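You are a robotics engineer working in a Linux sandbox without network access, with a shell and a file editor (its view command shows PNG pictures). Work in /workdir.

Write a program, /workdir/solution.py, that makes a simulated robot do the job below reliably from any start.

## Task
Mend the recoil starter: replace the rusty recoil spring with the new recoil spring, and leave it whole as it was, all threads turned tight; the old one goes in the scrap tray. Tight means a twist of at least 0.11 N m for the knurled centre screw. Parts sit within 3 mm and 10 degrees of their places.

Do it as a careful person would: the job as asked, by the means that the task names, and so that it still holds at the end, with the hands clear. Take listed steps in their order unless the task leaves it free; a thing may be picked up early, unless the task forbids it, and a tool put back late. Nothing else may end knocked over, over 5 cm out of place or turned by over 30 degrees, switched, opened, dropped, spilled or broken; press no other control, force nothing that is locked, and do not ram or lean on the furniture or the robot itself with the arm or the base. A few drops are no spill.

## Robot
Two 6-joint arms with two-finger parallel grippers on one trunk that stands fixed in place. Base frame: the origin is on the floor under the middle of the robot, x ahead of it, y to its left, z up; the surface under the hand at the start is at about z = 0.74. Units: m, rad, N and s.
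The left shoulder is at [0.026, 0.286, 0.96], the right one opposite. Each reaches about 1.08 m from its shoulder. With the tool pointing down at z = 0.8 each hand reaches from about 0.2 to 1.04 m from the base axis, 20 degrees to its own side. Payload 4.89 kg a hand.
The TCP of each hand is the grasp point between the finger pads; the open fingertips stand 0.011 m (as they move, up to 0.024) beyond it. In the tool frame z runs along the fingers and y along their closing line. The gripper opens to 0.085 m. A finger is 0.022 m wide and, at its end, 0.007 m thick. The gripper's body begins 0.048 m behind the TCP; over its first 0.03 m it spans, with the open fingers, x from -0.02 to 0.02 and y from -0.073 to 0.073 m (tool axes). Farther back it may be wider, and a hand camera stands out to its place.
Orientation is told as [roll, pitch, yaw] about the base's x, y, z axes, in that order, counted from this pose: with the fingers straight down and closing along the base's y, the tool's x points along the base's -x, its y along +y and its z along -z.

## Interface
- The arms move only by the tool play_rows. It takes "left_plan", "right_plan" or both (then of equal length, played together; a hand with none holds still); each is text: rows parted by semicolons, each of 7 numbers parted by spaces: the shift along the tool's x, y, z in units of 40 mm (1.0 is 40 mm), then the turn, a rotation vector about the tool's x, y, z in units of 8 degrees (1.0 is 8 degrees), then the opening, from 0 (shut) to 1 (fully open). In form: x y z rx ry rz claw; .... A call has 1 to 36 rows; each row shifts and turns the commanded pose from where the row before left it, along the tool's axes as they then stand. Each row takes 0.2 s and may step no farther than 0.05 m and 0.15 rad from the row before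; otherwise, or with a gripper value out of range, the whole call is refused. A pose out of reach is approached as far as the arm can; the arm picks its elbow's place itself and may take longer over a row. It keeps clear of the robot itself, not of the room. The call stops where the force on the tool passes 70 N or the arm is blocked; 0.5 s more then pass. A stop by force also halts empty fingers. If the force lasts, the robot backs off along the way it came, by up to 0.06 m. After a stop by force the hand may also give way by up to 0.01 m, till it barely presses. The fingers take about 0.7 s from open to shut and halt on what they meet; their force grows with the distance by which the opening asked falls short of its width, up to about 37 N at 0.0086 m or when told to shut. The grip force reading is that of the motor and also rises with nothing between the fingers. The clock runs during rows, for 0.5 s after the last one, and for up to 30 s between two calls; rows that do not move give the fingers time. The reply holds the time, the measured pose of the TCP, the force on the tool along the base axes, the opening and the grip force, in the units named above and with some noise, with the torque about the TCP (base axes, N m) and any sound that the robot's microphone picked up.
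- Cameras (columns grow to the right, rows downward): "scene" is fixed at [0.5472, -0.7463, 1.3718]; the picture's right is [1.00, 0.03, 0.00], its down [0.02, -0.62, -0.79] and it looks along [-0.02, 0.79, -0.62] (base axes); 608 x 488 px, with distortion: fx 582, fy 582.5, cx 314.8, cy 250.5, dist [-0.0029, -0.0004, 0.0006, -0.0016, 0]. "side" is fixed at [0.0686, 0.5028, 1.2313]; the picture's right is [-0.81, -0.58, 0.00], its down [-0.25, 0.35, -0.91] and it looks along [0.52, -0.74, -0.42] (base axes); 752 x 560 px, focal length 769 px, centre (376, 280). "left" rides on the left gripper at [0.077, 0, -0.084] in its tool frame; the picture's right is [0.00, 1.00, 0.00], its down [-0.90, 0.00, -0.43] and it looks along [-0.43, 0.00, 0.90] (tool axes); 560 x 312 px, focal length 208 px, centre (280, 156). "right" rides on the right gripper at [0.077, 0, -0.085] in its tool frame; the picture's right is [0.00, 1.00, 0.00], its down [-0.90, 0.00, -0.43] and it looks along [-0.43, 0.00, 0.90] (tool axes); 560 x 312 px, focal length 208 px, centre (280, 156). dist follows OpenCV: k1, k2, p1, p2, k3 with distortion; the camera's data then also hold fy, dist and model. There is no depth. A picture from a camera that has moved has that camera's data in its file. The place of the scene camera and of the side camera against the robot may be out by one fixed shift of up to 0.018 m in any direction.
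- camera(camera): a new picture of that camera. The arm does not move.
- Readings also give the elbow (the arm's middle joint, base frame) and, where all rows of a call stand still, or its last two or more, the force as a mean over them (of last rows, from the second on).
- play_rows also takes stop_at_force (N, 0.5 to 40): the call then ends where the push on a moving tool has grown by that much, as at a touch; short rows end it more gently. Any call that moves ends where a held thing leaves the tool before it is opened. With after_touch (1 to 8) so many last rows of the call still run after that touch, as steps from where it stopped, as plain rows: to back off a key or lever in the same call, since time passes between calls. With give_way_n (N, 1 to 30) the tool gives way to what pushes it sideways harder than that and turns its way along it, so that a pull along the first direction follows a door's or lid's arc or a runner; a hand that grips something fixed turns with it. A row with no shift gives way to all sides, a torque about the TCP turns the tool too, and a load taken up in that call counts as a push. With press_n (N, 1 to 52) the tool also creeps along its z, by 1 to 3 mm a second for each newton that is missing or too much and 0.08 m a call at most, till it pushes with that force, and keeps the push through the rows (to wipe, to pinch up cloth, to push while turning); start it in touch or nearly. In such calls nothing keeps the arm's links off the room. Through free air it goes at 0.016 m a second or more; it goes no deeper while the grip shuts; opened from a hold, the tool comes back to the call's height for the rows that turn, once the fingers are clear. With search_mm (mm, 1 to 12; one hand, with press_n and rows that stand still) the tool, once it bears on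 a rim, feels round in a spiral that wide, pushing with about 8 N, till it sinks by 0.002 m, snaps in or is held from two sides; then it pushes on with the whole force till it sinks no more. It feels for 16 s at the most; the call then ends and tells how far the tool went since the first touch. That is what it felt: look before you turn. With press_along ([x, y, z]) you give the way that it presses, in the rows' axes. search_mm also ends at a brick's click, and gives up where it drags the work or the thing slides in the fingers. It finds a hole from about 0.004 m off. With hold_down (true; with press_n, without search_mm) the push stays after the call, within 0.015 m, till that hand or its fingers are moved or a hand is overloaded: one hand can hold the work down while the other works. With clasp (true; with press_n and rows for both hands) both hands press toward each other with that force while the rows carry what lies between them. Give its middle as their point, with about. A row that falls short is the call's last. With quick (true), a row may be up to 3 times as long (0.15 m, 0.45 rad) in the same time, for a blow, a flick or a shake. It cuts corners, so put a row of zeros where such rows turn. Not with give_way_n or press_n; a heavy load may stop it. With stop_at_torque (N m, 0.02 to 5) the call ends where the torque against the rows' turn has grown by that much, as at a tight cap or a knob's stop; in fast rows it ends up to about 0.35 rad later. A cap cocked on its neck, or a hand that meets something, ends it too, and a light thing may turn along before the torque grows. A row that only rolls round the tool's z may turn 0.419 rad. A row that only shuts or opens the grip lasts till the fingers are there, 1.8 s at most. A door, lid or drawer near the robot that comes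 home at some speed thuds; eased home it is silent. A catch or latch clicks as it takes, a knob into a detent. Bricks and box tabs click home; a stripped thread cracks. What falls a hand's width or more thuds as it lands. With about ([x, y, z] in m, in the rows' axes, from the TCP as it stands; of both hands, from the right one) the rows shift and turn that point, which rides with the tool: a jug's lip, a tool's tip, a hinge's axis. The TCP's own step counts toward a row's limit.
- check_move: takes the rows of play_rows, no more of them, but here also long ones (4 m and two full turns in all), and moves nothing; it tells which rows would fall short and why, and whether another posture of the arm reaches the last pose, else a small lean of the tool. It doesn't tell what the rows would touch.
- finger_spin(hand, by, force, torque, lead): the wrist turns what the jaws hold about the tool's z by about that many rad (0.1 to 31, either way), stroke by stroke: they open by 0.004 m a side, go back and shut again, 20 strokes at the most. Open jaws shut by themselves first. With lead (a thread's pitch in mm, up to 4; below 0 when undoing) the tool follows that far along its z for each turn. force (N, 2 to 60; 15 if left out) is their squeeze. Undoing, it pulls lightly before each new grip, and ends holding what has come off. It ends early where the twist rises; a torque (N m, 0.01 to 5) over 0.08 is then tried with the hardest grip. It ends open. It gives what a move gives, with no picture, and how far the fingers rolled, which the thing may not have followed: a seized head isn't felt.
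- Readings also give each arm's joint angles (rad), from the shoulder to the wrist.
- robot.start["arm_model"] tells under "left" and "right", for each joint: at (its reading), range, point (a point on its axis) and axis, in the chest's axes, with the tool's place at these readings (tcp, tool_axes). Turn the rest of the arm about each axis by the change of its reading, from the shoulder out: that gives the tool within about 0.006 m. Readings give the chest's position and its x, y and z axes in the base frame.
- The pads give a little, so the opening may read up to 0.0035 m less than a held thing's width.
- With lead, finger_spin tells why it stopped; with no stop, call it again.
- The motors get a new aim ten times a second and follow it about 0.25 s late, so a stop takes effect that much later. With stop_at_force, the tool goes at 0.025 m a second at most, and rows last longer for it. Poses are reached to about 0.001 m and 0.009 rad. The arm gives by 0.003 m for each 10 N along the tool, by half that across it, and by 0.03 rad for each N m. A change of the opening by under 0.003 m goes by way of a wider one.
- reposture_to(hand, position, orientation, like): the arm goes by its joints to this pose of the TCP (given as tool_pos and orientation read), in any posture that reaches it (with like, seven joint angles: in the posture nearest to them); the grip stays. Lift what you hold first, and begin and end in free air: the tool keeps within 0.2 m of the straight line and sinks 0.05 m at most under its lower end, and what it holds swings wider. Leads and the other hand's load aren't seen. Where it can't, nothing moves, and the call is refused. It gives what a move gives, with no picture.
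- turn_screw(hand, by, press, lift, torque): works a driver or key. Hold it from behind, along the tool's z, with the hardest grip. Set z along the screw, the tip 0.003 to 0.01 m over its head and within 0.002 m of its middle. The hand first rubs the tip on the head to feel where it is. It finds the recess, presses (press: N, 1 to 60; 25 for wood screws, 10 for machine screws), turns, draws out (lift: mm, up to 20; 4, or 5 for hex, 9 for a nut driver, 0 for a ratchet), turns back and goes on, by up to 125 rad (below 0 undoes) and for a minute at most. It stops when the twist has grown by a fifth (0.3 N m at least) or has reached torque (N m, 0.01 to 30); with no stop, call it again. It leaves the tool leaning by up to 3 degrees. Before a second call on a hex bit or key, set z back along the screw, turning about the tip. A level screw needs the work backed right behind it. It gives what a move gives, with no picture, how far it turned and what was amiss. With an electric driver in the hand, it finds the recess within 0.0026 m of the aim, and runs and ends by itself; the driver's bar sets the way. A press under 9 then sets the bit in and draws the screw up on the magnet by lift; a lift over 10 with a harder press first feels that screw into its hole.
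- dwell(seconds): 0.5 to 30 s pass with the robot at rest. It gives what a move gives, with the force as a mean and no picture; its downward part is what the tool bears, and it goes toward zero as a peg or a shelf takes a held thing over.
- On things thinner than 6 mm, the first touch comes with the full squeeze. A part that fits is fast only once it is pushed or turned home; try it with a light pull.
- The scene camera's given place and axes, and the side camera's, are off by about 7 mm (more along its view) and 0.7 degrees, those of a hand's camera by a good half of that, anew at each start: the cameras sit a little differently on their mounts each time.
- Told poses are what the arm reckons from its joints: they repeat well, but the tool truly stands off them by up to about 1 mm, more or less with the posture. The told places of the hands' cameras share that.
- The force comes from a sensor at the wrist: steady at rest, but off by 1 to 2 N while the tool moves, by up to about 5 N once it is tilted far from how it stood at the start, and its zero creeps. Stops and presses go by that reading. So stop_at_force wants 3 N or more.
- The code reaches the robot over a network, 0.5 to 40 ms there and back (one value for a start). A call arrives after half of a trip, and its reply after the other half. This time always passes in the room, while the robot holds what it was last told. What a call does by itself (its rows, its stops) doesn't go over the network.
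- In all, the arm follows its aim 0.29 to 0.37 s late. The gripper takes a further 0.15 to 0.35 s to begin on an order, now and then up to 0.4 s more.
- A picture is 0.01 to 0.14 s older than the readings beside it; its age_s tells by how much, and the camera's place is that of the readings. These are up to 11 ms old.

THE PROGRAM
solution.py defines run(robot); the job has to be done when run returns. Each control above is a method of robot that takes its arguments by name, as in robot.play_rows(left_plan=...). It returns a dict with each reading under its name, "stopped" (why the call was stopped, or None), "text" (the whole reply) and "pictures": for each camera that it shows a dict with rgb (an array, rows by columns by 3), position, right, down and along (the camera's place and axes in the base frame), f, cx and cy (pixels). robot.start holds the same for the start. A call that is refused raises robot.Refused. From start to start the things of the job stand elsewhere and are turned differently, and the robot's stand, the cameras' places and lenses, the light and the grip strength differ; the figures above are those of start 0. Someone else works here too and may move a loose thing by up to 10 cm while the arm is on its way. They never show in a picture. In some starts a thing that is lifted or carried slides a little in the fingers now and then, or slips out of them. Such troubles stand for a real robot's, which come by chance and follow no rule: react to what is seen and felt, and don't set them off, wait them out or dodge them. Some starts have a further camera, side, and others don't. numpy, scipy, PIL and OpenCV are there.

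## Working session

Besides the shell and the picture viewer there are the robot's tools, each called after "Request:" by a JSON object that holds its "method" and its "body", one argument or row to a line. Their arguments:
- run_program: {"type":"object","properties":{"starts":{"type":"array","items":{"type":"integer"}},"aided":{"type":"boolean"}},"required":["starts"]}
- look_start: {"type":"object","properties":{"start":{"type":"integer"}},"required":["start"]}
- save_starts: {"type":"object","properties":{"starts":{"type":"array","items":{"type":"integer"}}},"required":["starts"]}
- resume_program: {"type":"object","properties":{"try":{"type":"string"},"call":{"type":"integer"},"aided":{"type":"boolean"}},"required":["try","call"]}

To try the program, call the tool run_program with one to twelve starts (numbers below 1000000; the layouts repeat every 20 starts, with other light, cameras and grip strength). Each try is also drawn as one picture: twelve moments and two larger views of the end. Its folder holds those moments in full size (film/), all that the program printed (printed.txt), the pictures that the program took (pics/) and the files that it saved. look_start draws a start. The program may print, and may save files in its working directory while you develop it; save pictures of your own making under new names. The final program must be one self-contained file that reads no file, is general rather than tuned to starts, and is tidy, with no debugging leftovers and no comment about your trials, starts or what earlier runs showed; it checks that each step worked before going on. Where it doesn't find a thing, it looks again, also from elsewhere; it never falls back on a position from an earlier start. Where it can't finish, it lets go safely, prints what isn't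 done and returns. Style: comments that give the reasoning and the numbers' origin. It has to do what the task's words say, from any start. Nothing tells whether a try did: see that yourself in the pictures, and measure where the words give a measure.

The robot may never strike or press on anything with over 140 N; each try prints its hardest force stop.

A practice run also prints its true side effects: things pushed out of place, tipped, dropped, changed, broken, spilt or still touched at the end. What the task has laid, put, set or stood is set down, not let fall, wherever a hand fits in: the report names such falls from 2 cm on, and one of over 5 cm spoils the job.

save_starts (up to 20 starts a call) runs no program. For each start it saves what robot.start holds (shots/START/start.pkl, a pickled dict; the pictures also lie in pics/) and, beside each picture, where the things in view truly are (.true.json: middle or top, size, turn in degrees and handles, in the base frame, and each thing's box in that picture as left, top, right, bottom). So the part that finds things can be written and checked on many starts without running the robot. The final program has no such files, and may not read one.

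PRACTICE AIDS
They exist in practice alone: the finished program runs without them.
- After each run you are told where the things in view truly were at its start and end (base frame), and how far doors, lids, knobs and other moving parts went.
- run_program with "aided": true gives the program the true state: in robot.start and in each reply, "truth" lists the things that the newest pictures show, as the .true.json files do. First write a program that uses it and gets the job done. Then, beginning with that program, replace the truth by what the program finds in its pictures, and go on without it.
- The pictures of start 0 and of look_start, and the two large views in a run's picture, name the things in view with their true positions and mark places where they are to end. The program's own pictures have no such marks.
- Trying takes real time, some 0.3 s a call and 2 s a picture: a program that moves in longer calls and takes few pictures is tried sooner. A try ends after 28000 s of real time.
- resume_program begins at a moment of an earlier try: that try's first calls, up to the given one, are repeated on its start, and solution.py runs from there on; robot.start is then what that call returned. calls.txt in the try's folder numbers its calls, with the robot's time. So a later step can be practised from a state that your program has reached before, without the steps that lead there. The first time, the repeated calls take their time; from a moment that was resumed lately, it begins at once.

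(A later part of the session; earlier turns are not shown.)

```bash
cd /workdir && sed -n 1,420p main.py
```

```text
"""Mend a recoil starter: swap its rusty recoil spring for the new one.

Everything in the starter is stacked on one upright post: spring, rope reel (with the
pawls and the friction coil riding on it), cam plate, knurled screw. One arm takes the
stack apart and builds it again, guided by its own hand camera and by touch.

Units are m, rad and N. The sizes and heights of the parts were measured on the starter
itself, by fitting their outlines in pictures from several sides. A part's place is the
middle of its underside (for the screw: of its head).
"""
import math
from collections import namedtuple

import cv2
import numpy as np
from scipy.optimize import minimize

BENCH_Z = 0.74
PLATE_Z = 0.7475        # the starter's green base plate
PLATE_HALF = 0.082
POST_TOP = 0.821
SOCKET_TOP = 0.762      # the socket of the wooden screw stand
TRAY_FLOOR = 0.7435
TRAY_HALF = (0.075, 0.06)
THREAD = 0.006          # how far the screw rises before it comes off
PITCH_MM = 1.0
RISE_PER_RAD = PITCH_MM / 1000 / (2 * math.pi)
SHANK = 0.012

LOW_Z = 0.88            # fingertips pass 12 mm over the loosened screw
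HIGH_Z = 1.12           # the hand passes over the leaflet, whose top is at 1.005
REACH = 0.88            # from the arm's first axis, tool down; the arm is straight at 0.92
TOUCH = 5               # well over the force sensor's 1 to 2 N of error in motion
TIGHT = 0.2             # N m: the 0.11 asked for, plus the thread's drag and the sensor's noise

LEAN_IN_CLUTTER = math.radians(35)  # the gripper's body still clears the starter's housing
LEAN_IN_LANE = math.radians(65)     # the gripper's body still clears the bench, with the camera on top
LEAN_BACK = math.radians(30)        # the other way round it is the camera that has to clear the bench
LEAN_TO_TOPPLE = math.radians(45)   # as before, but a disc on its edge holds the camera higher

DOWN = np.diag([-1.0, 1.0, -1.0])   # the tool's axes at orientation [0, 0, 0]
UP = np.array([0.0, 0.0, 1.0])

# The hand camera's nominal seat in the tool frame; calibrate() finds the true one.
CAMERA_PLACE = np.array([0.077, 0.0, -0.0845])
CAMERA_AXES = np.array([[0, 1, 0], [-0.9022, 0, -0.4314], [-0.4314, 0, 0.9022]])


class Setback(Exception):
    """A step went wrong in a way that a fresh attempt can mend."""


class GiveUp(Exception):
    """The job cannot be finished."""


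# ---------------------------------------------------------------- geometry

def turn(vector):
    return cv2.Rodrigues(np.array(vector, float))[0]


def turn_vector(matrix):
    return cv2.Rodrigues(matrix)[0].ravel()


def about_z(angle):
    return turn(angle * UP)


def aslant(heading, angle):
    """The axes of an upright thing that has been tipped by angle toward heading."""
    return about_z(heading) @ turn([0, angle, 0])


def point(xy, z):
    return np.array([xy[0], xy[1], z], float)


def apart(a, b):
    """Distance seen from above."""
    return math.hypot(a[0] - b[0], a[1] - b[1])


def wrap(angle, period=2 * math.pi):
    return (angle + period / 2) % period - period / 2


def axes_of(pose):
    """A pose is x, y, z, the tilts about the base's x and y, and the yaw."""
    return turn([pose[3], pose[4], 0]) @ about_z(pose[5])


def slant_of(axes):
    """Toward where, and how far, a thing with these axes is tipped."""
    x, y, z = axes[:, 2]
    return math.atan2(y, x), math.atan2(math.hypot(x, y), z)


def pose_of(place, axes):
    heading, angle = slant_of(axes)
    tilt = angle * about_z(heading)[:, 1]
    rest = turn(tilt).T @ axes
    return np.array([*place, *tilt[:2], math.atan2(rest[1, 0], rest[0, 0])])


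def tip_reach(width):
    """How far the fingertips stand beyond the TCP: they swing on links 57 mm long."""
    sine = width / 0.1143 - 0.094
    return 0.011 + 0.05715 * (math.sqrt(1 - sine ** 2) - 0.759)


# ---------------------------------------------------------------- what things look like

# Each picture is scaled so that the bench has this colour, which takes out exposure and cast.
WOOD = np.array([170.0, 135.0, 103.0])

# Tests on r = log(red / green), y = log(green / blue) and v = log(green / the bench's green).
# The limits lie midway between the values measured on each thing and on its surroundings.
COLOURS = {
    "wood": lambda r, y, v: (abs(r - 0.23) < 0.07) & (abs(y - 0.28) < 0.11) & (abs(v) < 0.6),
    "not wood": lambda r, y, v: ~COLOURS["wood"](r, y, v),
    "dark": lambda r, y, v: (v < 0.1) & ~COLOURS["yellow"](r, y, v),
    "pine": lambda r, y, v: (abs(r - 0.135) < 0.07) & (abs(y - 0.32) < 0.07) & (v > -0.1),
    "green": lambda r, y, v: (r < -0.04) & (y > 0.04),
    "red": lambda r, y, v: (r > 0.33) & (y < 0.17),
    "pale red": lambda r, y, v: (abs(r - 0.39) < 0.13) & (y < 0.17),
    "rust": lambda r, y, v: (r > 0.33) & (abs(y - 0.31) < 0.16),
    "blue": lambda r, y, v: r + y < -0.15,
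    "inky": lambda r, y, v: COLOURS["blue"](r, y, v) | (r < 0.55) & (y < 0.15) & (v < -1.1),    # blue in shadow
    "yellow": lambda r, y, v: (y - 0.6 * r > 0.33) & (r > 0),
    "cream": lambda r, y, v: (abs(r) < 0.12) & (y < 0.25) & (v > 0.2) | COLOURS["burnt out"](r, y, v),
    "burnt out": lambda r, y, v: (abs(r) < 0.22) & (y < 0.2) & (v > 0.35),
    "grey": lambda r, y, v: (abs(r) < 0.11) & (abs(y) < 0.11) & (v < 0.3),
    "steel": lambda r, y, v: (abs(r) < 0.13) & (abs(y + 0.035) < 0.105),
    "shiny": lambda r, y, v: (abs(y) < 0.14) & (r > -0.13) & (r < 0.13 + 0.13 * (v < 0)),   # dull red in the housing
}


def tones(rgb):
    red, green, blue = np.moveaxis(np.log(np.maximum(rgb, 1)), -1, 0)
    return red - green, green - blue, green - math.log(WOOD[1])


def bench_colour(rgb):
    """The commonest shade of brown in a picture. A warm cast turns the floor and the fingers
    brownish too, but the bench is always warmer by 0.45, and so its pixels count six times as much."""
    r, y, _ = tones(rgb)
    brown = abs(r - y + 0.05) < 0.16    # which leaves out red, rust and yellow
    warmth = (r + y)[brown]
    counts, bins = np.histogram(warmth, 100, (0, 1), weights=np.exp(4 * warmth))
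    peak = bins[np.convolve(counts, np.hanning(11), "same").argmax()]
    return np.median(rgb[brown][abs(warmth - peak) < 0.14], axis=0)


# Points of an outline in the thing's own frame, with their outward directions. The colour
# weights give more inside than outside. Where a wall of the same colour faces the camera,
# the edge that shows is the wall's foot, lower by depth.
Outline = namedtuple("Outline", "points outward weights depth")

# A part's body is a stack of these, which is how it is known when it does not lie level.
Cylinder = namedtuple("Cylinder", "colour radius bottom top")


def edge(points, outward, weights, depth):
    return Outline(points, outward, np.tile(weights, (len(points), 1)), np.full(len(points), depth))


def circle(radius, z, weights, depth=0.0, count=48, centre=(0, 0)):
    angles = np.linspace(0, 2 * math.pi, count, endpoint=False)
    outward = np.c_[np.cos(angles), np.sin(angles), np.zeros(count)]
    return edge(point(centre, z) + radius * outward, outward, weights, depth)


def rectangle(half_x, half_y, z, weights, depth=0.0, straight=0.9):
    along, one = np.linspace(-straight, straight, 20), np.ones(20)
    points = np.c_[half_x * np.r_[one, -one, along, along], half_y * np.r_[along, along, one, -one], np.full(80, z)]
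    return edge(points, np.repeat([[1, 0, 0], [-1, 0, 0], [0, 1, 0], [0, -1, 0]], 20, 0), weights, depth)


class Thing:
    """rings: (colour, inner radius, outer radius, share) as seen from above at the height face.
    At least that share of the ring has the colour; a share below zero asks for other colours.
    period: the turn after which the outline repeats, or 0 for a round one."""

    def __init__(self, name, face, rings, edges, period=0.0, support=0.6):
        self.name, self.face, self.rings, self.period, self.support = name, face, rings, period, support
        self.outline = Outline(*map(np.concatenate, zip(*edges)))


class Part(Thing):
    """A part of the stack. seat: its height in the starter. width: its size where it is gripped.
    grip: the height of the TCP over it then, with the fingertips 2 mm or more clear of what is below.
    body: its cylinders, from the bottom up."""

    def __init__(self, name, seat, width, grip, body, **looks):
        super().__init__(name, **looks)
        self.seat, self.width, self.grip = seat, width, grip
        self.opening = width + 0.014
        self.body = [Cylinder(*cylinder) for cylinder in body]
        self.widest = max(self.body, key=lambda cylinder: cylinder.radius)
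        self.handle = min(self.body, key=lambda cylinder: abs(2 * cylinder.radius - width))
        self.radius, self.middle = self.widest.radius, (self.widest.bottom + self.widest.top) / 2
        self.square = 0.003 / self.radius   # a tilt that moves its rim by under 3 mm does not show in its outline
        self.rims = np.array([[circle(radius, z, (0, 0, 0), count=24).points for z in heights]
                              for _, radius, *heights in body]).reshape(len(body), -1, 3)

    def rims_at(self, pose):
        """Points round both ends of each cylinder."""
        return pose[:3] + self.rims @ axes_of(pose).T

    def hang(self, pose):
        """How far its lowest point is under its place."""
        return pose[2] - self.rims_at(pose)[..., 2].min()


STARTER = Thing(
    "starter", 0.035, period=math.pi / 2, support=0.45,
    rings=[("cream", 0.034, 0.046, 0.4), ("red", 0.052, 0.072, 0.15), ("green", 0.072, 0.085, 0.4)],
    edges=[rectangle(PLATE_HALF, PLATE_HALF, PLATE_Z - BENCH_Z, (-1, 1, 0), 0.005),
           circle(0.062, 0.042, (1, -1, 0), 0.034),                     # the housing's rim
           circle(0.0523, 0.041, (0, 1, 0)),                            # the reel
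           circle(0.027, 0.071, (-2, 0, 1), 0.002, count=32)])          # the cam plate
STAND = Thing(
    "screw stand", 0.0085, period=math.pi / 2,
    rings=[("pine", 0.013, 0.026, 0.5), ("pine", 0.045, 0.055, -0.6)],
    edges=[rectangle(0.03, 0.03, 0.0085, (0, 1, 0)), circle(0.0034, SOCKET_TOP - BENCH_Z, (-1, 0, 0), count=12)]
    + [circle(0.0033, 0.01, (-1, 0, 0), count=10, centre=(x, y)) for x in (-0.023, 0.023) for y in (-0.023, 0.023)])
TRAY = Thing(
    "scrap tray", 0.02, period=math.pi,
    rings=[("grey", 0.03, 0.055, 0.7), ("grey", 0.105, 0.115, -0.55)],
    edges=[rectangle(*TRAY_HALF, 0.028, (-1, 0, 1), 0.022, straight=0.75)])
NEW_SPRING = Part(
    "new spring", seat=0.754, width=0.052, grip=0.0255, face=0.013,
    body=[("shiny", 0.026, 0, 0.013), ("inky", 0.023, 0.013, 0.013), ("shiny", 0.01, 0.013, 0.013)],
    rings=[("blue", 0.012, 0.021, 0.5), ("blue", 0.03, 0.04, -0.8)],
    edges=[circle(0.0234, 0.0133, (-1, 0, 0.3)), circle(0.0094, 0.0133, (1, 0, -0.3), count=24)])
OLD_SPRING = Part(
    "rusty spring", seat=0.754, width=0.052, grip=0.0255, face=0.011, support=0.15,
    body=[("rust", 0.026, 0, 0.013)],
    rings=[("rust", 0.012, 0.025, 0.5), ("rust", 0.033, 0.04, -0.7)],
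    edges=[circle(0.0262, 0.0125, (0.6, 0.6, -1.8), 0.012), circle(0.019, 0.0125, (-1, 0, 0), count=24)])
REEL = Part(
    "rope reel", seat=0.767, width=0.056, grip=0.039, face=0.014,
    body=[("cream", 0.052, 0, 0.014), ("cream", 0.028, 0.014, 0.026)],
    rings=[("cream", 0.036, 0.049, 0.6), ("yellow", 0.0, 0.035, 0.06), ("cream", 0.058, 0.068, -0.6)],
    edges=[circle(0.0523, 0.014, (0, 0.5, 0.5), count=72)])
COIL = Part(
    "friction coil", seat=0.793, width=0.02, grip=0.0325, face=0.014,
    body=[("not wood", 0.01, 0, 0.016)],
    rings=[("not wood", 0.0, 0.01, 0.5), ("wood", 0.02, 0.027, 0.6)],
    edges=[circle(0.0098, 0.0153, (0, 0, 1), count=24), circle(0.0076, 0.0153, (0, 0, -1), count=24)])
CAM_PLATE = Part(
    "cam plate", seat=0.809, width=0.026, grip=0.029, face=0.003, support=0.5,
    body=[("steel", 0.027, 0, 0.0026), ("steel", 0.013, 0.0026, 0.012)],
    rings=[("steel", 0.013, 0.024, 0.7), ("grey", 0.032, 0.04, -0.6)],
    edges=[circle(0.0268, 0.0026, (-1.6, 0, 1), 0.0016)])
SCREW = Part(
    "centre screw", seat=0.822, width=0.024, grip=0.0255, face=0.01, support=0.45,
    body=[("shiny", 0.003, -SHANK, 0), ("yellow", 0.012, 0, 0.014)],
    rings=[("yellow", 0.0, 0.01, 0.6), ("yellow", 0.02, 0.027, -0.75)],
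    edges=[circle(0.0114, 0.0137, (0.5, 0.3, -1.3), 0.0134)])


# ---------------------------------------------------------------- seeing

class View:
    """A picture from the hand camera. The camera is placed from the tool's own reading,
    so that what is seen and where the hand goes share one frame. mount is the turn and
    the shift of the camera off its nominal seat."""

    def __init__(self, picture, tcp, axes, width, mount):
        rgb = cv2.GaussianBlur(picture["rgb"].astype(np.float32), (0, 0), 0.6) + 4
        self.rgb = (rgb * WOOD / bench_colour(rgb)).astype(np.float32)
        self.origin, self.frame = tcp + axes @ CAMERA_PLACE, CAMERA_AXES @ axes.T
        self.focal, self.middle = picture["f"], np.array([picture["cx"], picture["cy"]]) - 0.5
        self.mount = mount
        self.clear = self.past_fingers(tcp, axes, width)
        shades = tones(self.rgb)
        self.has = {colour: cv2.morphologyEx(np.uint8(test(*shades)), cv2.MORPH_CLOSE, np.ones((5, 5))) > 0
                    for colour, test in COLOURS.items()}    # with the holes that glare leaves filled in
        # A flat face that mirrors a lamp or the red housing does not show its own colour.
        # Glints under 5 pixels wide are just bare steel.
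        burnt = np.uint8(picture["rgb"][..., :2].min(-1) > 245)
        self.glare = cv2.dilate(cv2.erode(burnt, np.ones((5, 5))), np.ones((9, 9))) | self.has["pale red"]

    def pixels(self, points, mount=None):
        mount = self.mount if mount is None else mount
        ahead = ((points - self.origin) @ self.frame.T - mount[3:]) @ turn(mount[:3])
        return ahead[..., :2] / np.maximum(ahead[..., 2:], 1e-3) * self.focal + self.middle

    def past_fingers(self, tcp, axes, width):
        """The mask of the pixels that the gripper leaves free."""
        clear = np.zeros(self.rgb.shape[:2], np.uint8)
        clear[3:-25, 3:-3] = 1
        tip = tip_reach(width)
        finger = np.array([[0.013, -0.001, tip + 0.002], [0.013, 0.01, tip + 0.002], [0.015, 0.014, tip - 0.035],
                           [0.019, 0.04, tip - 0.045], [0.021, 0.065, -0.06], [0.02, -0.003, -0.06],
                           [-0.013, -0.002, tip - 0.04], [-0.013, -0.001, tip]]) + [0, width / 2, 0]
        for side in (-1, 1):
            corners = self.pixels(tcp + (finger * [1, side, 1]) @ axes.T)
            cv2.fillPoly(clear, [np.round(corners).astype(np.int32)], 0)
        return clear

    def hide(self, part, pose):
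        """Leave out what a part at this pose covers."""
        hull = cv2.convexHull(np.round(self.pixels(part.rims_at(pose).reshape(-1, 3))).astype(np.int32))
        cv2.fillConvexPoly(self.clear, hull, 0)
        cv2.polylines(self.clear, [hull], True, 0, 12)      # and 3 mm round it

    @staticmethod
    def sample(image, at):
        at = at.astype(np.float32)
        return cv2.remap(image, at[..., 0], at[..., 1], cv2.INTER_LINEAR)

    def edges(self, at, normals, weights, reach):
        """Look across an outline for the steepest fall of its colour, to a part of a pixel."""
        steps = np.arange(-reach - 1, reach + 1.01, 0.25)
        profile = (self.sample(self.rgb, at[:, None] + normals[:, None] * steps[:, None]) * weights[:, None]).sum(-1)
        fall, steps = profile[:, :-6] - profile[:, 6:], steps[3:-3]
        best, most = fall.argmax(1), fall.max(1)
        share = np.clip(fall - 0.7 * most[:, None], 0, None) * (abs(steps - steps[best, None]) < 1.6)
        found = at + normals * ((share * steps).sum(1) / np.maximum(share.sum(1), 1e-9))[:, None]
        seen = self.sample(self.clear, found[None])[0] > 0
        return found, seen, seen & (most > 6) & (best > 0) & (best < len(steps) - 1)

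    def snap(self, at, normals, weights, reach):
        """Shift a whole outline to where it matches the picture best."""
        shifts = np.mgrid[-reach:reach + 1:2, -reach:reach + 1:2].reshape(2, -1).T
        tried = at + shifts[:, None]
        fall = self.sample(self.rgb, tried - 2 * normals) - self.sample(self.rgb, tried + 2 * normals)
        match = np.tanh((fall * weights).sum(-1) / 40) * self.sample(self.clear, tried)
        return tried[match.sum(1).argmax()]


class Plan:
    """A view redrawn as seen from straight above, true to scale at the height z."""

    def __init__(self, view, centre, half, z, cell=0.002):
        steps = np.arange(-half, half + cell / 2, cell)
        self.cell = cell
        self.xy = np.stack(np.meshgrid(centre[0] + steps, centre[1] + steps, indexing="ij"), -1)
        at = view.pixels(np.dstack([self.xy, np.full(self.xy.shape[:2], z)]))
        self.seen, self.glare = view.sample(view.clear, at) > 0, view.sample(view.glare, at) > 0
        self.tones = tones(view.sample(view.rgb, at))

    def has(self, colour):
        return COLOURS[colour](*self.tones) & self.seen

    def distance(self, xy):
        return np.linalg.norm(self.xy - np.asarray(xy)[:2], axis=-1)

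    def matches(self, rings, count=3):
        """The places that show this pattern of coloured rings, the best first."""
        score = np.ones(self.seen.shape)
        for colour, inner, outer, share in rings:
            steps = np.arange(-round(outer / self.cell), round(outer / self.cell) + 1) * self.cell
            radius = np.hypot(steps, steps[:, None])
            ring = ((radius >= inner) & (radius <= outer)).astype(np.float32)
            wanted = self.has(colour) if share > 0 else self.seen & ~self.has(colour)
            hit, seen = (cv2.filter2D(mask.astype(np.float32), -1, ring / ring.sum(), borderType=cv2.BORDER_CONSTANT)
                         for mask in (wanted, self.seen))
            found = hit / np.maximum(seen, 0.55)
            score *= found * (found >= abs(share))
        for _ in range(count):
            if not score.any():
                return
            xy = self.xy.reshape(-1, 2)[score.argmax()]
            yield xy
            score[self.distance(xy) < 0.025] = 0


def outline_in(view, outline, pose):
    """The outline's points, outward and along directions, in the base frame."""
    axes = axes_of(pose)
    points, outward = pose[:3] + outline.points @ axes.T, outline.outward @ axes.T
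    facing = np.clip(((view.origin - points) * outward).sum(1) / 0.002, 0, 1)
    return points - np.outer(facing * outline.depth, axes[:, 2]), outward, np.cross(axes[:, 2], outward)


def fit(views, thing, guess, spread, reaches=(5, 3, 2), snap=0, calibrate=False):
    """Move a thing's pose until its outline lies on the edges in the views.

    spread tells how far each number of the guess may be out; 0 holds it. With calibrate the
    camera's mount is fitted too (it is off by some 5 mm and 0.01 rad) and stored in the views.
    Gives the pose and its support: the share of the outline in sight that is within a pixel of an edge.
    """
    outline, mount = thing.outline, views[0].mount
    guess, state = np.r_[guess, np.zeros(6)], np.r_[guess, mount]
    spread = np.r_[spread, np.repeat([0.01, 0.005], 3) * calibrate]
    free = spread > 0

    def misses(state):
        return np.concatenate([
            ((view.pixels(outline_in(view, outline, state)[0], state[6:]) - found) * normals).sum(1)[good]
            for view, (normals, found, _, good) in zip(views, marks)])

    for index, reach in enumerate(reaches):
        marks = []
        for view in views:
            points, outward, along = outline_in(view, outline, state)
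            at, out, on = (view.pixels(points + 1e-4 * way, state[6:]) for way in (0, outward, along))
            normals = (on - at)[:, ::-1] * [1, -1]
            normals *= (np.sign(((out - at) * normals).sum(1)) / (np.linalg.norm(normals, axis=1) + 1e-12))[:, None]
            if snap and index == 0:
                at = view.snap(at, normals, outline.weights, snap)
            marks.append((normals, *view.edges(at, normals, outline.weights, reach)))
        # A Gauss-Newton step, in units of the spread; far-off edges lose their say (Cauchy weights).
        left = misses(state)
        slope = np.array([misses(state + step / 100) - left for step in np.diag(spread)[free]]).T * 100
        pull = (guess - state)[free] / spread[free]
        change = np.zeros(len(pull))
        for scale in [10 * reach] + 7 * [max(0.4, reach / 5)]:
            weighted = slope.T / (scale ** 2 + (left + slope @ change) ** 2)
            change = np.linalg.solve(weighted @ slope + np.eye(len(pull)), pull - weighted @ left)
        state[free] += change * spread[free]
    mount[:] = state[6:]
    in_sight = max(sum(seen.sum() for _, _, seen, _ in marks), 0.4 * len(outline.points) * len(views))
    return state[:6], (abs(misses(state)) < 1).sum() / in_sight
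```

```bash
cd /workdir && sed -n 420,860p main.py
```

```text
def detect(view, thing, near, within, z=BENCH_Z):
    """The pose of a thing that rests level at the height z, at most so far from near; or None."""
    plan = Plan(view, near, within + thing.rings[-1][2] + 0.006, z + thing.face)
    yaws = np.arange(0, thing.period, math.pi / 12) if thing.period else [0.0]
    # The rings place a thing with corners only to about 20 mm, so its fit starts from all round.
    asides = [(0, 0), (0.015, 0), (-0.015, 0), (0, 0.015), (0, -0.015)] if thing.period else [(0, 0)]
    spread = [0.01, 0.01, 0, 0, 0, 0.2 * bool(thing.period)]
    # From high up a part is 20 pixels across and glare eats its edges; the close look settles it.
    needed = thing.support / 2 if isinstance(thing, Part) and view.origin[2] > HIGH_Z else thing.support
    for xy in plan.matches(thing.rings):
        pose, support = max((fit([view], thing, [*(xy + aside), z, 0, 0, yaw], spread, snap=8)
                             for aside in asides for yaw in yaws), key=lambda result: result[1])
        if support >= needed and apart(pose, near) <= within:
            return pose
    return None


def likeness(views, part, pose):
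    """How well a part drawn at pose matches the views, from 0 to 1: the share of the drawing that has
    its colours, times the share of a 4 pixel margin round it that does not have its main colour."""
    rims, axis = part.rims_at(pose), axes_of(pose)[:, 2]
    counts, area = np.zeros(4), 1.0
    for view in views:
        at = view.pixels(rims)
        corner, end = np.clip([at.min((0, 1)) - 6, at.max((0, 1)) + 7], 0, view.clear.shape[::-1]).astype(int)
        window = np.s_[corner[1]:end[1], corner[0]:end[0]]
        clear = view.clear[window] > 0
        if not clear.any():
            continue
        hulls = [cv2.convexHull((16 * (points - corner)).astype(np.int32)) for points in at]
        area += max(map(cv2.contourArea, hulls)) / 16 ** 2
        drawn = np.zeros(clear.shape, np.uint8)
        from_above = (view.origin - pose[:3]) @ axis > part.body[-1].bottom
        for index in range(len(hulls))[::1 if from_above else -1]:      # the nearest last
            cv2.fillConvexPoly(drawn, hulls[index], index + 1, shift=4)
        right = np.choose(drawn, [False] + [view.has[cylinder.colour][window] for cylinder in part.body])
        told = right | (drawn > 0) & (view.glare[window] == 0)
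        margin = (cv2.dilate(drawn, np.ones((9, 9))) > 0) & (drawn == 0)
        counts += [np.count_nonzero(mask & clear)
                   for mask in (right, told, margin & ~view.has[part.widest.colour][window], margin)]
    # What glare or the fingers hide is left out, as long as that is less than a third.
    return counts[0] / max(counts[1], area / 1.5) * counts[2] / max(counts[3], 1)


def lumps(views, part, near, within, ruled_out):
    """The places in space where two or more views agree on a lump of about the part's size and colours."""
    colours = {cylinder.colour for cylinder in part.body if cylinder.radius > part.radius / 2}
    heights, scores = BENCH_Z + np.arange(0.006, 0.09, 0.01), []
    for z in heights:
        plans = [Plan(view, near, within, z) for view in views]
        agree = np.array([np.any([plan.has(colour) for colour in colours], 0) for plan in plans])
        differ = ~agree & [plan.seen & ~plan.glare for plan in plans]
        solid = ((agree.sum(0) > 1) & ~differ.any(0)).astype(np.float32)
        inner, outer = (cv2.GaussianBlur(solid, (0, 0), size * part.radius / plans[0].cell) for size in (0.6, 1.2))
        scores.append(inner - outer)
    scores = scores * np.maximum(1 - (plans[0].distance(near) / within) ** 2, 0)    # the nearer, the likelier
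    for place in ruled_out:
        scores[:, plans[0].distance(place) < 0.04] = 0
    for _ in range(6):
        level, *cell = np.unravel_index(scores.argmax(), scores.shape)
        if scores.max() < 0.05:
            return
        place = point(plans[0].xy[tuple(cell)], heights[level])
        yield place
        scores[:, plans[0].distance(place) < 1.5 * part.radius] = 0


def fallen_pose(views, part, near, within, ruled_out=()):
    """The pose of a part that may lie any way up, and its likeness."""

    def posed(middle, axes, change=np.zeros(5)):
        axes = axes @ turn([*change[3:], 0])
        pose = pose_of(middle + change[:3] - part.middle * axes[:, 2], axes)
        pose[2] = max(pose[2], BENCH_Z + part.hang(pose))
        return pose

    def cost(pose):
        # Things rest low rather than hover, so height costs a little.
        return 3 * (pose[2] - part.hang(pose)) - likeness(views, part, pose)

    def refined(pose):
        axes = axes_of(pose)
        middle = pose[:3] + part.middle * axes[:, 2]
        steps = np.vstack([np.zeros(5), np.diag(3 * [part.radius / 4] + 2 * [0.3])])
        best = minimize(lambda change: cost(posed(middle, axes, change)), steps[0],
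                        method="Nelder-Mead", options={"initial_simplex": steps, "maxfev": 120})
        return posed(middle, axes, best.x)

    eighths = np.arange(8) * math.pi / 4
    tilts = eighths[:2] / 2 if part is REEL else eighths[:5]    # a reel that has gone right over is past saving
    ways = [aslant(heading, tilt) for tilt in tilts for heading in eighths[:8 if 0 < tilt < 3 else 1]]
    starts = [sorted((posed(middle, axes) for axes in ways), key=cost)
              for middle in lumps(views, part, near, within, ruled_out)]
    if not starts:
        return None, 0.0
    # Any start matches a large thing fairly well, so each lump is sure of two, and the best of the others are added.
    others = sorted((pose for poses in starts for pose in poses[2:]), key=cost)
    poses = [refined(pose) for pose in [pose for poses in starts for pose in poses[:2]] + others[:16]]
    for keep in (5, 2):
        poses = [refined(pose) for pose in sorted(poses, key=cost)[:keep]]
    pose = min(poses, key=cost)
    return pose, likeness(views, part, pose)


def pawl_yaw(view, reel):
    """The direction of the line through the two yellow pawls, whose tops are 0.038 over the reel's underside."""
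    plan = Plan(view, reel, 0.034, reel[2] + 0.038, cell=0.0005)
    spots = plan.xy[plan.has("yellow")]
    if len(spots) < 400:    # a third of one pawl
        raise Setback("the pawls are not to be seen on the reel")
    (xx, xy), (_, yy) = np.cov(spots.T)
    return math.atan2(2 * xy, xx - yy) / 2


def riders(view, reel):
    """Whether both pawls, 0.018 from its middle, are on a reel that is off the post; and whether the coil is."""
    plan = Plan(view, reel, 0.025, reel[2] + 0.04, cell=0.001)
    across, along = np.moveaxis((plan.xy - reel[:2]) @ about_z(reel[5])[:2, :2], -1, 0)
    pawls = [plan.has("yellow")[(abs(across - side) < 0.004) & (abs(along) < 0.012)].mean() for side in (-0.018, 0.018)]
    # Sighted from the side, the coil's dark mouth covers 0.4 or more of this spot; the bare hub leaves 0.15 dark.
    plan = Plan(view, reel, 0.006, reel[2] + 0.044, cell=0.0005)
    return min(pawls) > 0.35, plan.has("dark")[plan.distance(reel) < 0.006].mean() > 0.27


def coil_pose(views, rough):
    """The coil is about as long as it is wide, so its outline does not tell how it lies. Standing, it
    shows a bright ring; on its side it shows its turns as stripes, 3.2 mm apart along its axis."""
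    middle = rough[:3] + COIL.middle * axes_of(rough)[:, 2]
    standing = detect(views[1], COIL, middle, 0.01)
    if standing is not None:
        return standing
    plans = [Plan(view, middle, 0.014, BENCH_Z + 0.018, cell=0.0005) for view in views]

    def stripes(axes):
        wave = np.exp(2j * math.pi * (plans[0].xy @ axes[:2, 2]) / 0.0032 - (plans[0].distance(middle) / 0.007) ** 2)
        return sum(abs((wave * plan.tones[2]).sum()) for plan in plans)

    axes = max((aslant(heading, math.pi / 2) for heading in np.arange(0, math.pi, 0.05)), key=stripes)
    return pose_of(point(middle, BENCH_Z + COIL.radius) - COIL.middle * axes[:, 2], axes)


def cam_pose(views, rough):
    """A cam plate that stands on its hub has the outline of one that hovers upright.
    It is known by its rim, which is then level and as high over the bench as the hub is long."""
    disc, hub = CAM_PLATE.body
    z = BENCH_Z + hub.top - disc.top
    rim, support = fit(views, CAM_PLATE, [*rough[:2], z, 0, 0, 0], [0.01, 0.01, 0.01, 0.2, 0.2, 0], snap=8)
    on_its_hub = support > 0.6 and abs(rim[2] - z) < 0.0012 and slant_of(axes_of(rim))[1] < 0.07
    return pose_of(point(rim, BENCH_Z + hub.top), aslant(0, math.pi)) if on_its_hub else rough


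def spring_pose(views, rough):
    """Bright steel bleeds a pixel into the bench, and a drawing tilted by 10 degrees covers that
    a little better. So a spring that matches nearly as well lying flat is taken to lie flat."""
    axis, half = axes_of(rough)[:, 2], NEW_SPRING.middle
    level = aslant(0, math.pi * (axis[2] < 0))
    flat = pose_of(point(rough[:3] + half * axis, BENCH_Z + half) - half * level[:, 2], level)
    return flat if likeness(views, NEW_SPRING, flat) > likeness(views, NEW_SPRING, rough) - 0.08 else rough


def shank_shows(view, screw):
    """Whether a screw that seems upright stands on its head. Its shank then covers over 0.3 of the face."""
    middle = screw[:3] + SCREW.middle * axes_of(screw)[:, 2]
    plan = Plan(view, middle, 0.008, middle[2] + SCREW.middle, cell=0.0005)
    return (plan.seen & ~plan.has("yellow") & ~plan.glare)[plan.distance(middle) < 0.008].mean() > 0.16


def screw_pose(views, rough):
    """The head has the same outline either way up, so the shank has to tell."""
    axes = axes_of(rough)
    if slant_of(axes)[1] > 0.7 or sum(shank_shows(view, rough) for view in views) < 2:
        return rough
    return pose_of(rough[:3] + SCREW.middle * (axes[:, 2] + UP), aslant(0, math.pi))


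# Parts whose rough pose, from fallen_pose, needs a second test.
SECOND_TESTS = {COIL: coil_pose, CAM_PLATE: cam_pose, NEW_SPRING: spring_pose, SCREW: screw_pose}

# What may be taken for a lost part: the spring's back is a plain grey disc, and the coil has no colour of its own.
LOOK_ALIKES = {NEW_SPRING: [CAM_PLATE, REEL], COIL: [SCREW]}


def roomy_yaw(view, part, pose):
    """The yaw of the hand at which both open fingers come down over bare bench."""
    plan = Plan(view, pose, 0.07, BENCH_Z)
    offset, bare = plan.xy - pose[:2], plan.has("wood")

    def room(yaw):
        across, along = np.moveaxis(abs(offset @ about_z(yaw)[:2, :2]), -1, 0)
        under = (across < 0.016) & (along > part.radius + 0.005) & (along < part.radius + 0.032) & plan.seen
        return bare[under].mean() - 0.05 * abs(yaw) if under.any() else 0

    return max(np.radians(np.arange(-90, 91, 15)), key=room)


def fallen_grip(part, pose, axes, later_up):
    """Where the TCP goes to take a fallen part with the tool's axes so, and how wide the part is there.
    later_up is the direction that will point up when the part is put down."""
    rims = part.rims_at(pose)
    from_its_top = axes_of(pose)[:, 2] @ axes[:, 2] < -0.8
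    held = rims[part.body.index(part.handle if from_its_top else part.widest)]
    across = (held if from_its_top else rims.reshape(-1, 3)) @ axes[:, 1]
    width = np.ptp(across)
    tip = held.mean(0) + 0.006 * axes[:, 2]     # the pads reach past its middle
    tip += axes[:, 1] * (across.min() + width / 2 - tip @ axes[:, 1])
    # The corners of the open fingertips stay 2.5 mm over what the part rests on, now and later.
    # The screw will rest by its head, and under a hub lies the disc that it stands on.
    resting = held if from_its_top or part is SCREW else rims
    for up, bottom in ((later_up, (resting @ later_up).min()), (UP, rims[..., 2].min())):
        corner = tip @ up - abs(up @ axes[:, :2]) @ [0.011, width / 2 + 0.014]
        tip += up * max(0, bottom + 0.0025 - corner)
    return tip - tip_reach(width) * axes[:, 2], width


# ---------------------------------------------------------------- moving

class Arm:
    def __init__(self, robot, hand):
        self.robot, self.hand, self.reading = robot, hand, robot.start
        model = robot.start["arm_model"][hand]
        self.base = np.add(robot.start["chest position"], model["point"][0])[:2]
        self.wrist_sign = np.sign(np.dot(model["axis"][-1], model["tool_axes"][2]))
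        self.side = np.sign(self.base[1])
        self.claw = 1.0
        self.mount = np.zeros(6)
        self.aim = self.tcp, self.axes      # the commanded pose, from which rows count

    def read(self, name):
        return np.array(self.reading[f"{self.hand}_{name}"])

    @property
    def tcp(self):
        return self.read("tool_pos")

    @property
    def axes(self):
        roll, pitch, yaw = self.read("orientation")
        return about_z(yaw) @ turn([0, pitch, 0]) @ turn([roll, 0, 0]) @ DOWN

    @property
    def width(self):
        return float(self.read("grip_width"))

    @property
    def clearance(self):
        """How high over the bench the lowest corner of the fingertips is."""
        upward = self.axes[2]
        corner = tip_reach(self.width) * upward[2] - abs(upward[:2]) @ [0.011, self.width / 2 + 0.007]
        return self.tcp[2] + corner - BENCH_Z

    def bearing(self, xy):
        return math.atan2(xy[1] - self.base[1], xy[0] - self.base[0])

    def within(self, xy, reach):
        """xy, drawn in toward the arm's base if it lies farther out than reach."""
        return self.base + (np.asarray(xy)[:2] - self.base) * min(1, reach / apart(xy, self.base))

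    def plan(self, rows):
        return {f"{self.hand}_plan": ";".join(" ".join(f"{v:.5f}" for v in [*row, self.claw]) for row in rows)}

    def play(self, rows, **options):
        """Gives why the rows were stopped, or None."""
        for first in range(0, len(rows), 36):
            self.reading = self.robot.play_rows(**self.plan(rows[first:first + 36]), **options)
            if self.reading["stopped"]:
                self.aim = self.tcp, self.axes
                break
        return self.reading["stopped"]

    def rows_to(self, tcp, axes, step, angle=0.14):
        start, facing = self.aim
        change = facing.T @ axes
        roll = math.atan2(change[1, 0] - change[0, 1], change[0, 0] + change[1, 1])
        swing = turn_vector(change @ about_z(-roll))
        # Roll the way round that does not cross the wrist's stop, which lies near half a turn.
        wrist = self.read("joint angles")[-1]
        roll = self.wrist_sign * (np.clip(wrap(wrist + self.wrist_sign * roll), -3, 3) - wrist)
        count = max(1, math.ceil(max(np.linalg.norm(tcp - start) / step, (abs(roll) + np.linalg.norm(swing)) / angle)))
        stages = [facing @ turn(swing * k / count) @ about_z(roll * k / count) for k in range(count + 1)]
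        return [[*(a.T @ (tcp - start) / count / 0.04), *(turn_vector(a.T @ b) / math.radians(8))]
                for a, b in zip(stages, stages[1:])]

    def move(self, tcp, axes=None, step=0.03, guard=None):
        """Go in a straight line and come to rest. guard ends the move at a touch of that force."""
        axes = self.aim[1] if axes is None else axes
        options = {"stop_at_force": guard} if guard else {}
        stopped = self.play(self.rows_to(tcp, axes, 0.005 if guard else step) + 2 * [6 * [0]], **options)
        if not stopped:
            # The joints hunt by half a millimetre about their aim, so a reading counts only by half.
            trust = 0.5 if np.linalg.norm(self.tcp - tcp) < 0.0015 else 1.0
            self.aim = tcp + trust * (self.tcp - tcp), axes @ turn(trust * turn_vector(axes.T @ self.axes))
        elif not guard:
            raise Setback(stopped)
        return stopped

    def move_to_height(self, z, **options):
        return self.move(point(self.aim[0], z), **options)

    def settle(self, tcp, axes):
        """A short move that has to end well within the 1 mm of play that the parts have."""
        for _ in range(3):
            if self.move(tcp, axes, guard=TOUCH):
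                raise Setback("something is in the way")
            if apart(self.tcp, tcp) < 0.0004:
                break

    def travel(self, tcp, axes):
        """Up first and down last, so that the crossing is at the greater height."""
        if tcp[2] > self.tcp[2] + 0.002:
            self.move_to_height(tcp[2])
        self.move(point(tcp, max(tcp[2], self.aim[0][2])), axes)
        if tcp[2] < self.tcp[2] - 0.002:
            self.move(tcp, axes)

    def reaches(self, tcp, axes):
        rows = self.rows_to(tcp, axes, 0.15, 0.3)   # long rows, so that any move fits into one call
        return "every row is in reach" in self.robot.check_move(**self.plan(rows))["text"]

    def grip(self, width):
        self.claw = min(1.0, width / 0.085)
        self.play([6 * [0]])

    def feel_for_hole(self):
        self.play(4 * [6 * [0]], press_n=8, search_mm=3.5, press_along=(-UP @ self.axes).tolist())
        self.aim = self.tcp, self.axes

    def spin(self, angle, force, torque):
        """Turn the screw between the fingers, following its thread. Gives how far the fingers rolled."""
        self.reading = self.robot.finger_spin(hand=self.hand, by=angle, force=force, torque=torque,
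                                              lead=math.copysign(PITCH_MM, angle))
        self.aim = self.tcp, self.axes
        self.claw = 0.0 if self.read("finger_force") > 5 else self.width / 0.085
        return abs(self.reading.get("fingers rolled", 0.0))

    def look(self):
        picture = self.robot.camera(camera=self.hand)["pictures"][self.hand]
        return View(picture, self.tcp, self.axes, self.width, self.mount)

    def looks(self):
        """The view from here and, if another is asked for, one with the camera swung 60 mm to the side."""
        yield self.look()
        tcp, axes = self.aim
        self.move(tcp, axes @ about_z(0.8), guard=TOUCH)
        view = self.look()
        self.move(tcp, axes, guard=TOUCH)
        yield view


# ---------------------------------------------------------------- the job

# A part in the fingers: its place and its axes in the tool frame, and the opening that it fills.
Grip = namedtuple("Grip", "part place axes width")


class Job:
    def __init__(self, robot):
        self.arm, self.idle = Arm(robot, "left"), Arm(robot, "right")
        self.post = self.stand = self.tray = None
        self.seen = {}          # part -> where it was last seen or left
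        self.spots = {}         # part -> its spot on the bench
        self.bench = None       # cells of the bench, and how much bare room lies round each
        self.held = None
        self.reel_yaw = None    # how the reel was turned in the starter
        self.coil_rides = True  # whether the coil goes along on the reel
        self.jolted = False     # whether moving the reel has met with a setback
        self.raised = 0.0       # how far the screw stands off its seat, reckoned from the turns

    def steps(self):
        return [
            ("find the starter, the screw stand, the tray and the new spring", self.survey),
            ("undo the centre screw", self.unscrew),
            ("put the screw in its stand", lambda: self.shift(SCREW, self.into_stand)),
            ("take the cam plate off", lambda: self.shift(CAM_PLATE, self.onto_bench)),
            ("take the reel off", lambda: self.shift(REEL, self.onto_bench)),
            ("put the rusty spring in the scrap tray", lambda: self.shift(OLD_SPRING, self.into_tray)),
            ("fit the new spring", lambda: self.shift(NEW_SPRING, self.onto_post)),
            ("put the reel back", lambda: self.shift(REEL, self.onto_post)),
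            ("see that the friction coil is on the post", self.coil_home),
            ("put the cam plate back", lambda: self.shift(CAM_PLATE, self.onto_post)),
            ("put the screw back and turn it tight", self.screw_home),
        ]

    # ------------------------------------------------------------ finding things

    def hover(self, xy, yaw=0.0):
        self.arm.travel(point(self.arm.within(xy, REACH), LOW_Z), about_z(yaw) @ DOWN)

    def look_down(self, xy, yaw=0.0):
        self.hover(xy, yaw)
        return self.arm.look()

    def look_round(self, part, xy, z):
        """Three views in which to search for a part, with the camera on three sides of the hand."""
        views = []
        for yaw in (-math.pi / 2, 0, math.pi / 2):
            self.arm.travel(point(self.arm.within(xy, REACH), z), about_z(yaw) @ DOWN)
            views.append(self.arm.look())
            for other in LOOK_ALIKES.get(part, []):
                views[-1].hide(other, self.seen[other])
        return views

    def vantages(self, near):
        """Spots of the bench, first near and then elsewhere, each with the place from which to look at it."""
        arm = self.arm
        arm.grip(0.085)
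        for ahead, aside in [(0, 0), (-0.2, 0), (-0.2, -0.3), (-0.2, 0.3), (0, -0.3), (0, 0.3), (0.2, 0), (0.2, -0.3)]:
            spot = np.add(near[:2], [ahead, aside * arm.side])
            # Keep 0.3 m off the idle hand and short of the wall behind the bench; the lens is wide enough.
            yield spot, arm.within([max(spot[0], 0.3), arm.side * max(arm.side * spot[1], -0.25)], 0.76)

    def views_from_high(self, near):
        for spot, xy in self.vantages(near):
            yaw = self.arm.bearing(spot) if apart(xy, spot) > 0.1 else 0
            self.arm.travel(point(xy, HIGH_Z), about_z(yaw) @ DOWN)
            yield self.arm.look(), spot

    def seek(self, thing, near):
        for view, spot in self.views_from_high(near):
            pose = detect(view, thing, spot, 0.4)
            if pose is not None:
                return pose
        raise Setback(f"the {thing.name} is nowhere to be seen")

    def rests(self, part, near):
        """Where a part may stand upright: about which spot, how far from it, and at what height."""
        rests = [(self.post, 0.006, part.seat + THREAD * (part is SCREW))]
        if part is OLD_SPRING:
            rests.append((self.tray, 0.05, TRAY_FLOOR))
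        return rests + [(self.stand, 0.006, SOCKET_TOP) if part is SCREW else (near, 0.2, BENCH_Z)]

    def sight(self, part, rests):
        """The pose of an upright part under the hand, or None, and the view. One picture has no depth, so each
        thing that the part may rest on is tried. Glare may hide it from one side, so the hand also turns."""
        for view in self.arm.looks():
            for rest in rests:
                pose = detect(view, part, *rest)
                if pose is not None and not (part is SCREW and shank_shows(view, pose)):
                    return pose, view
        return None, view
```

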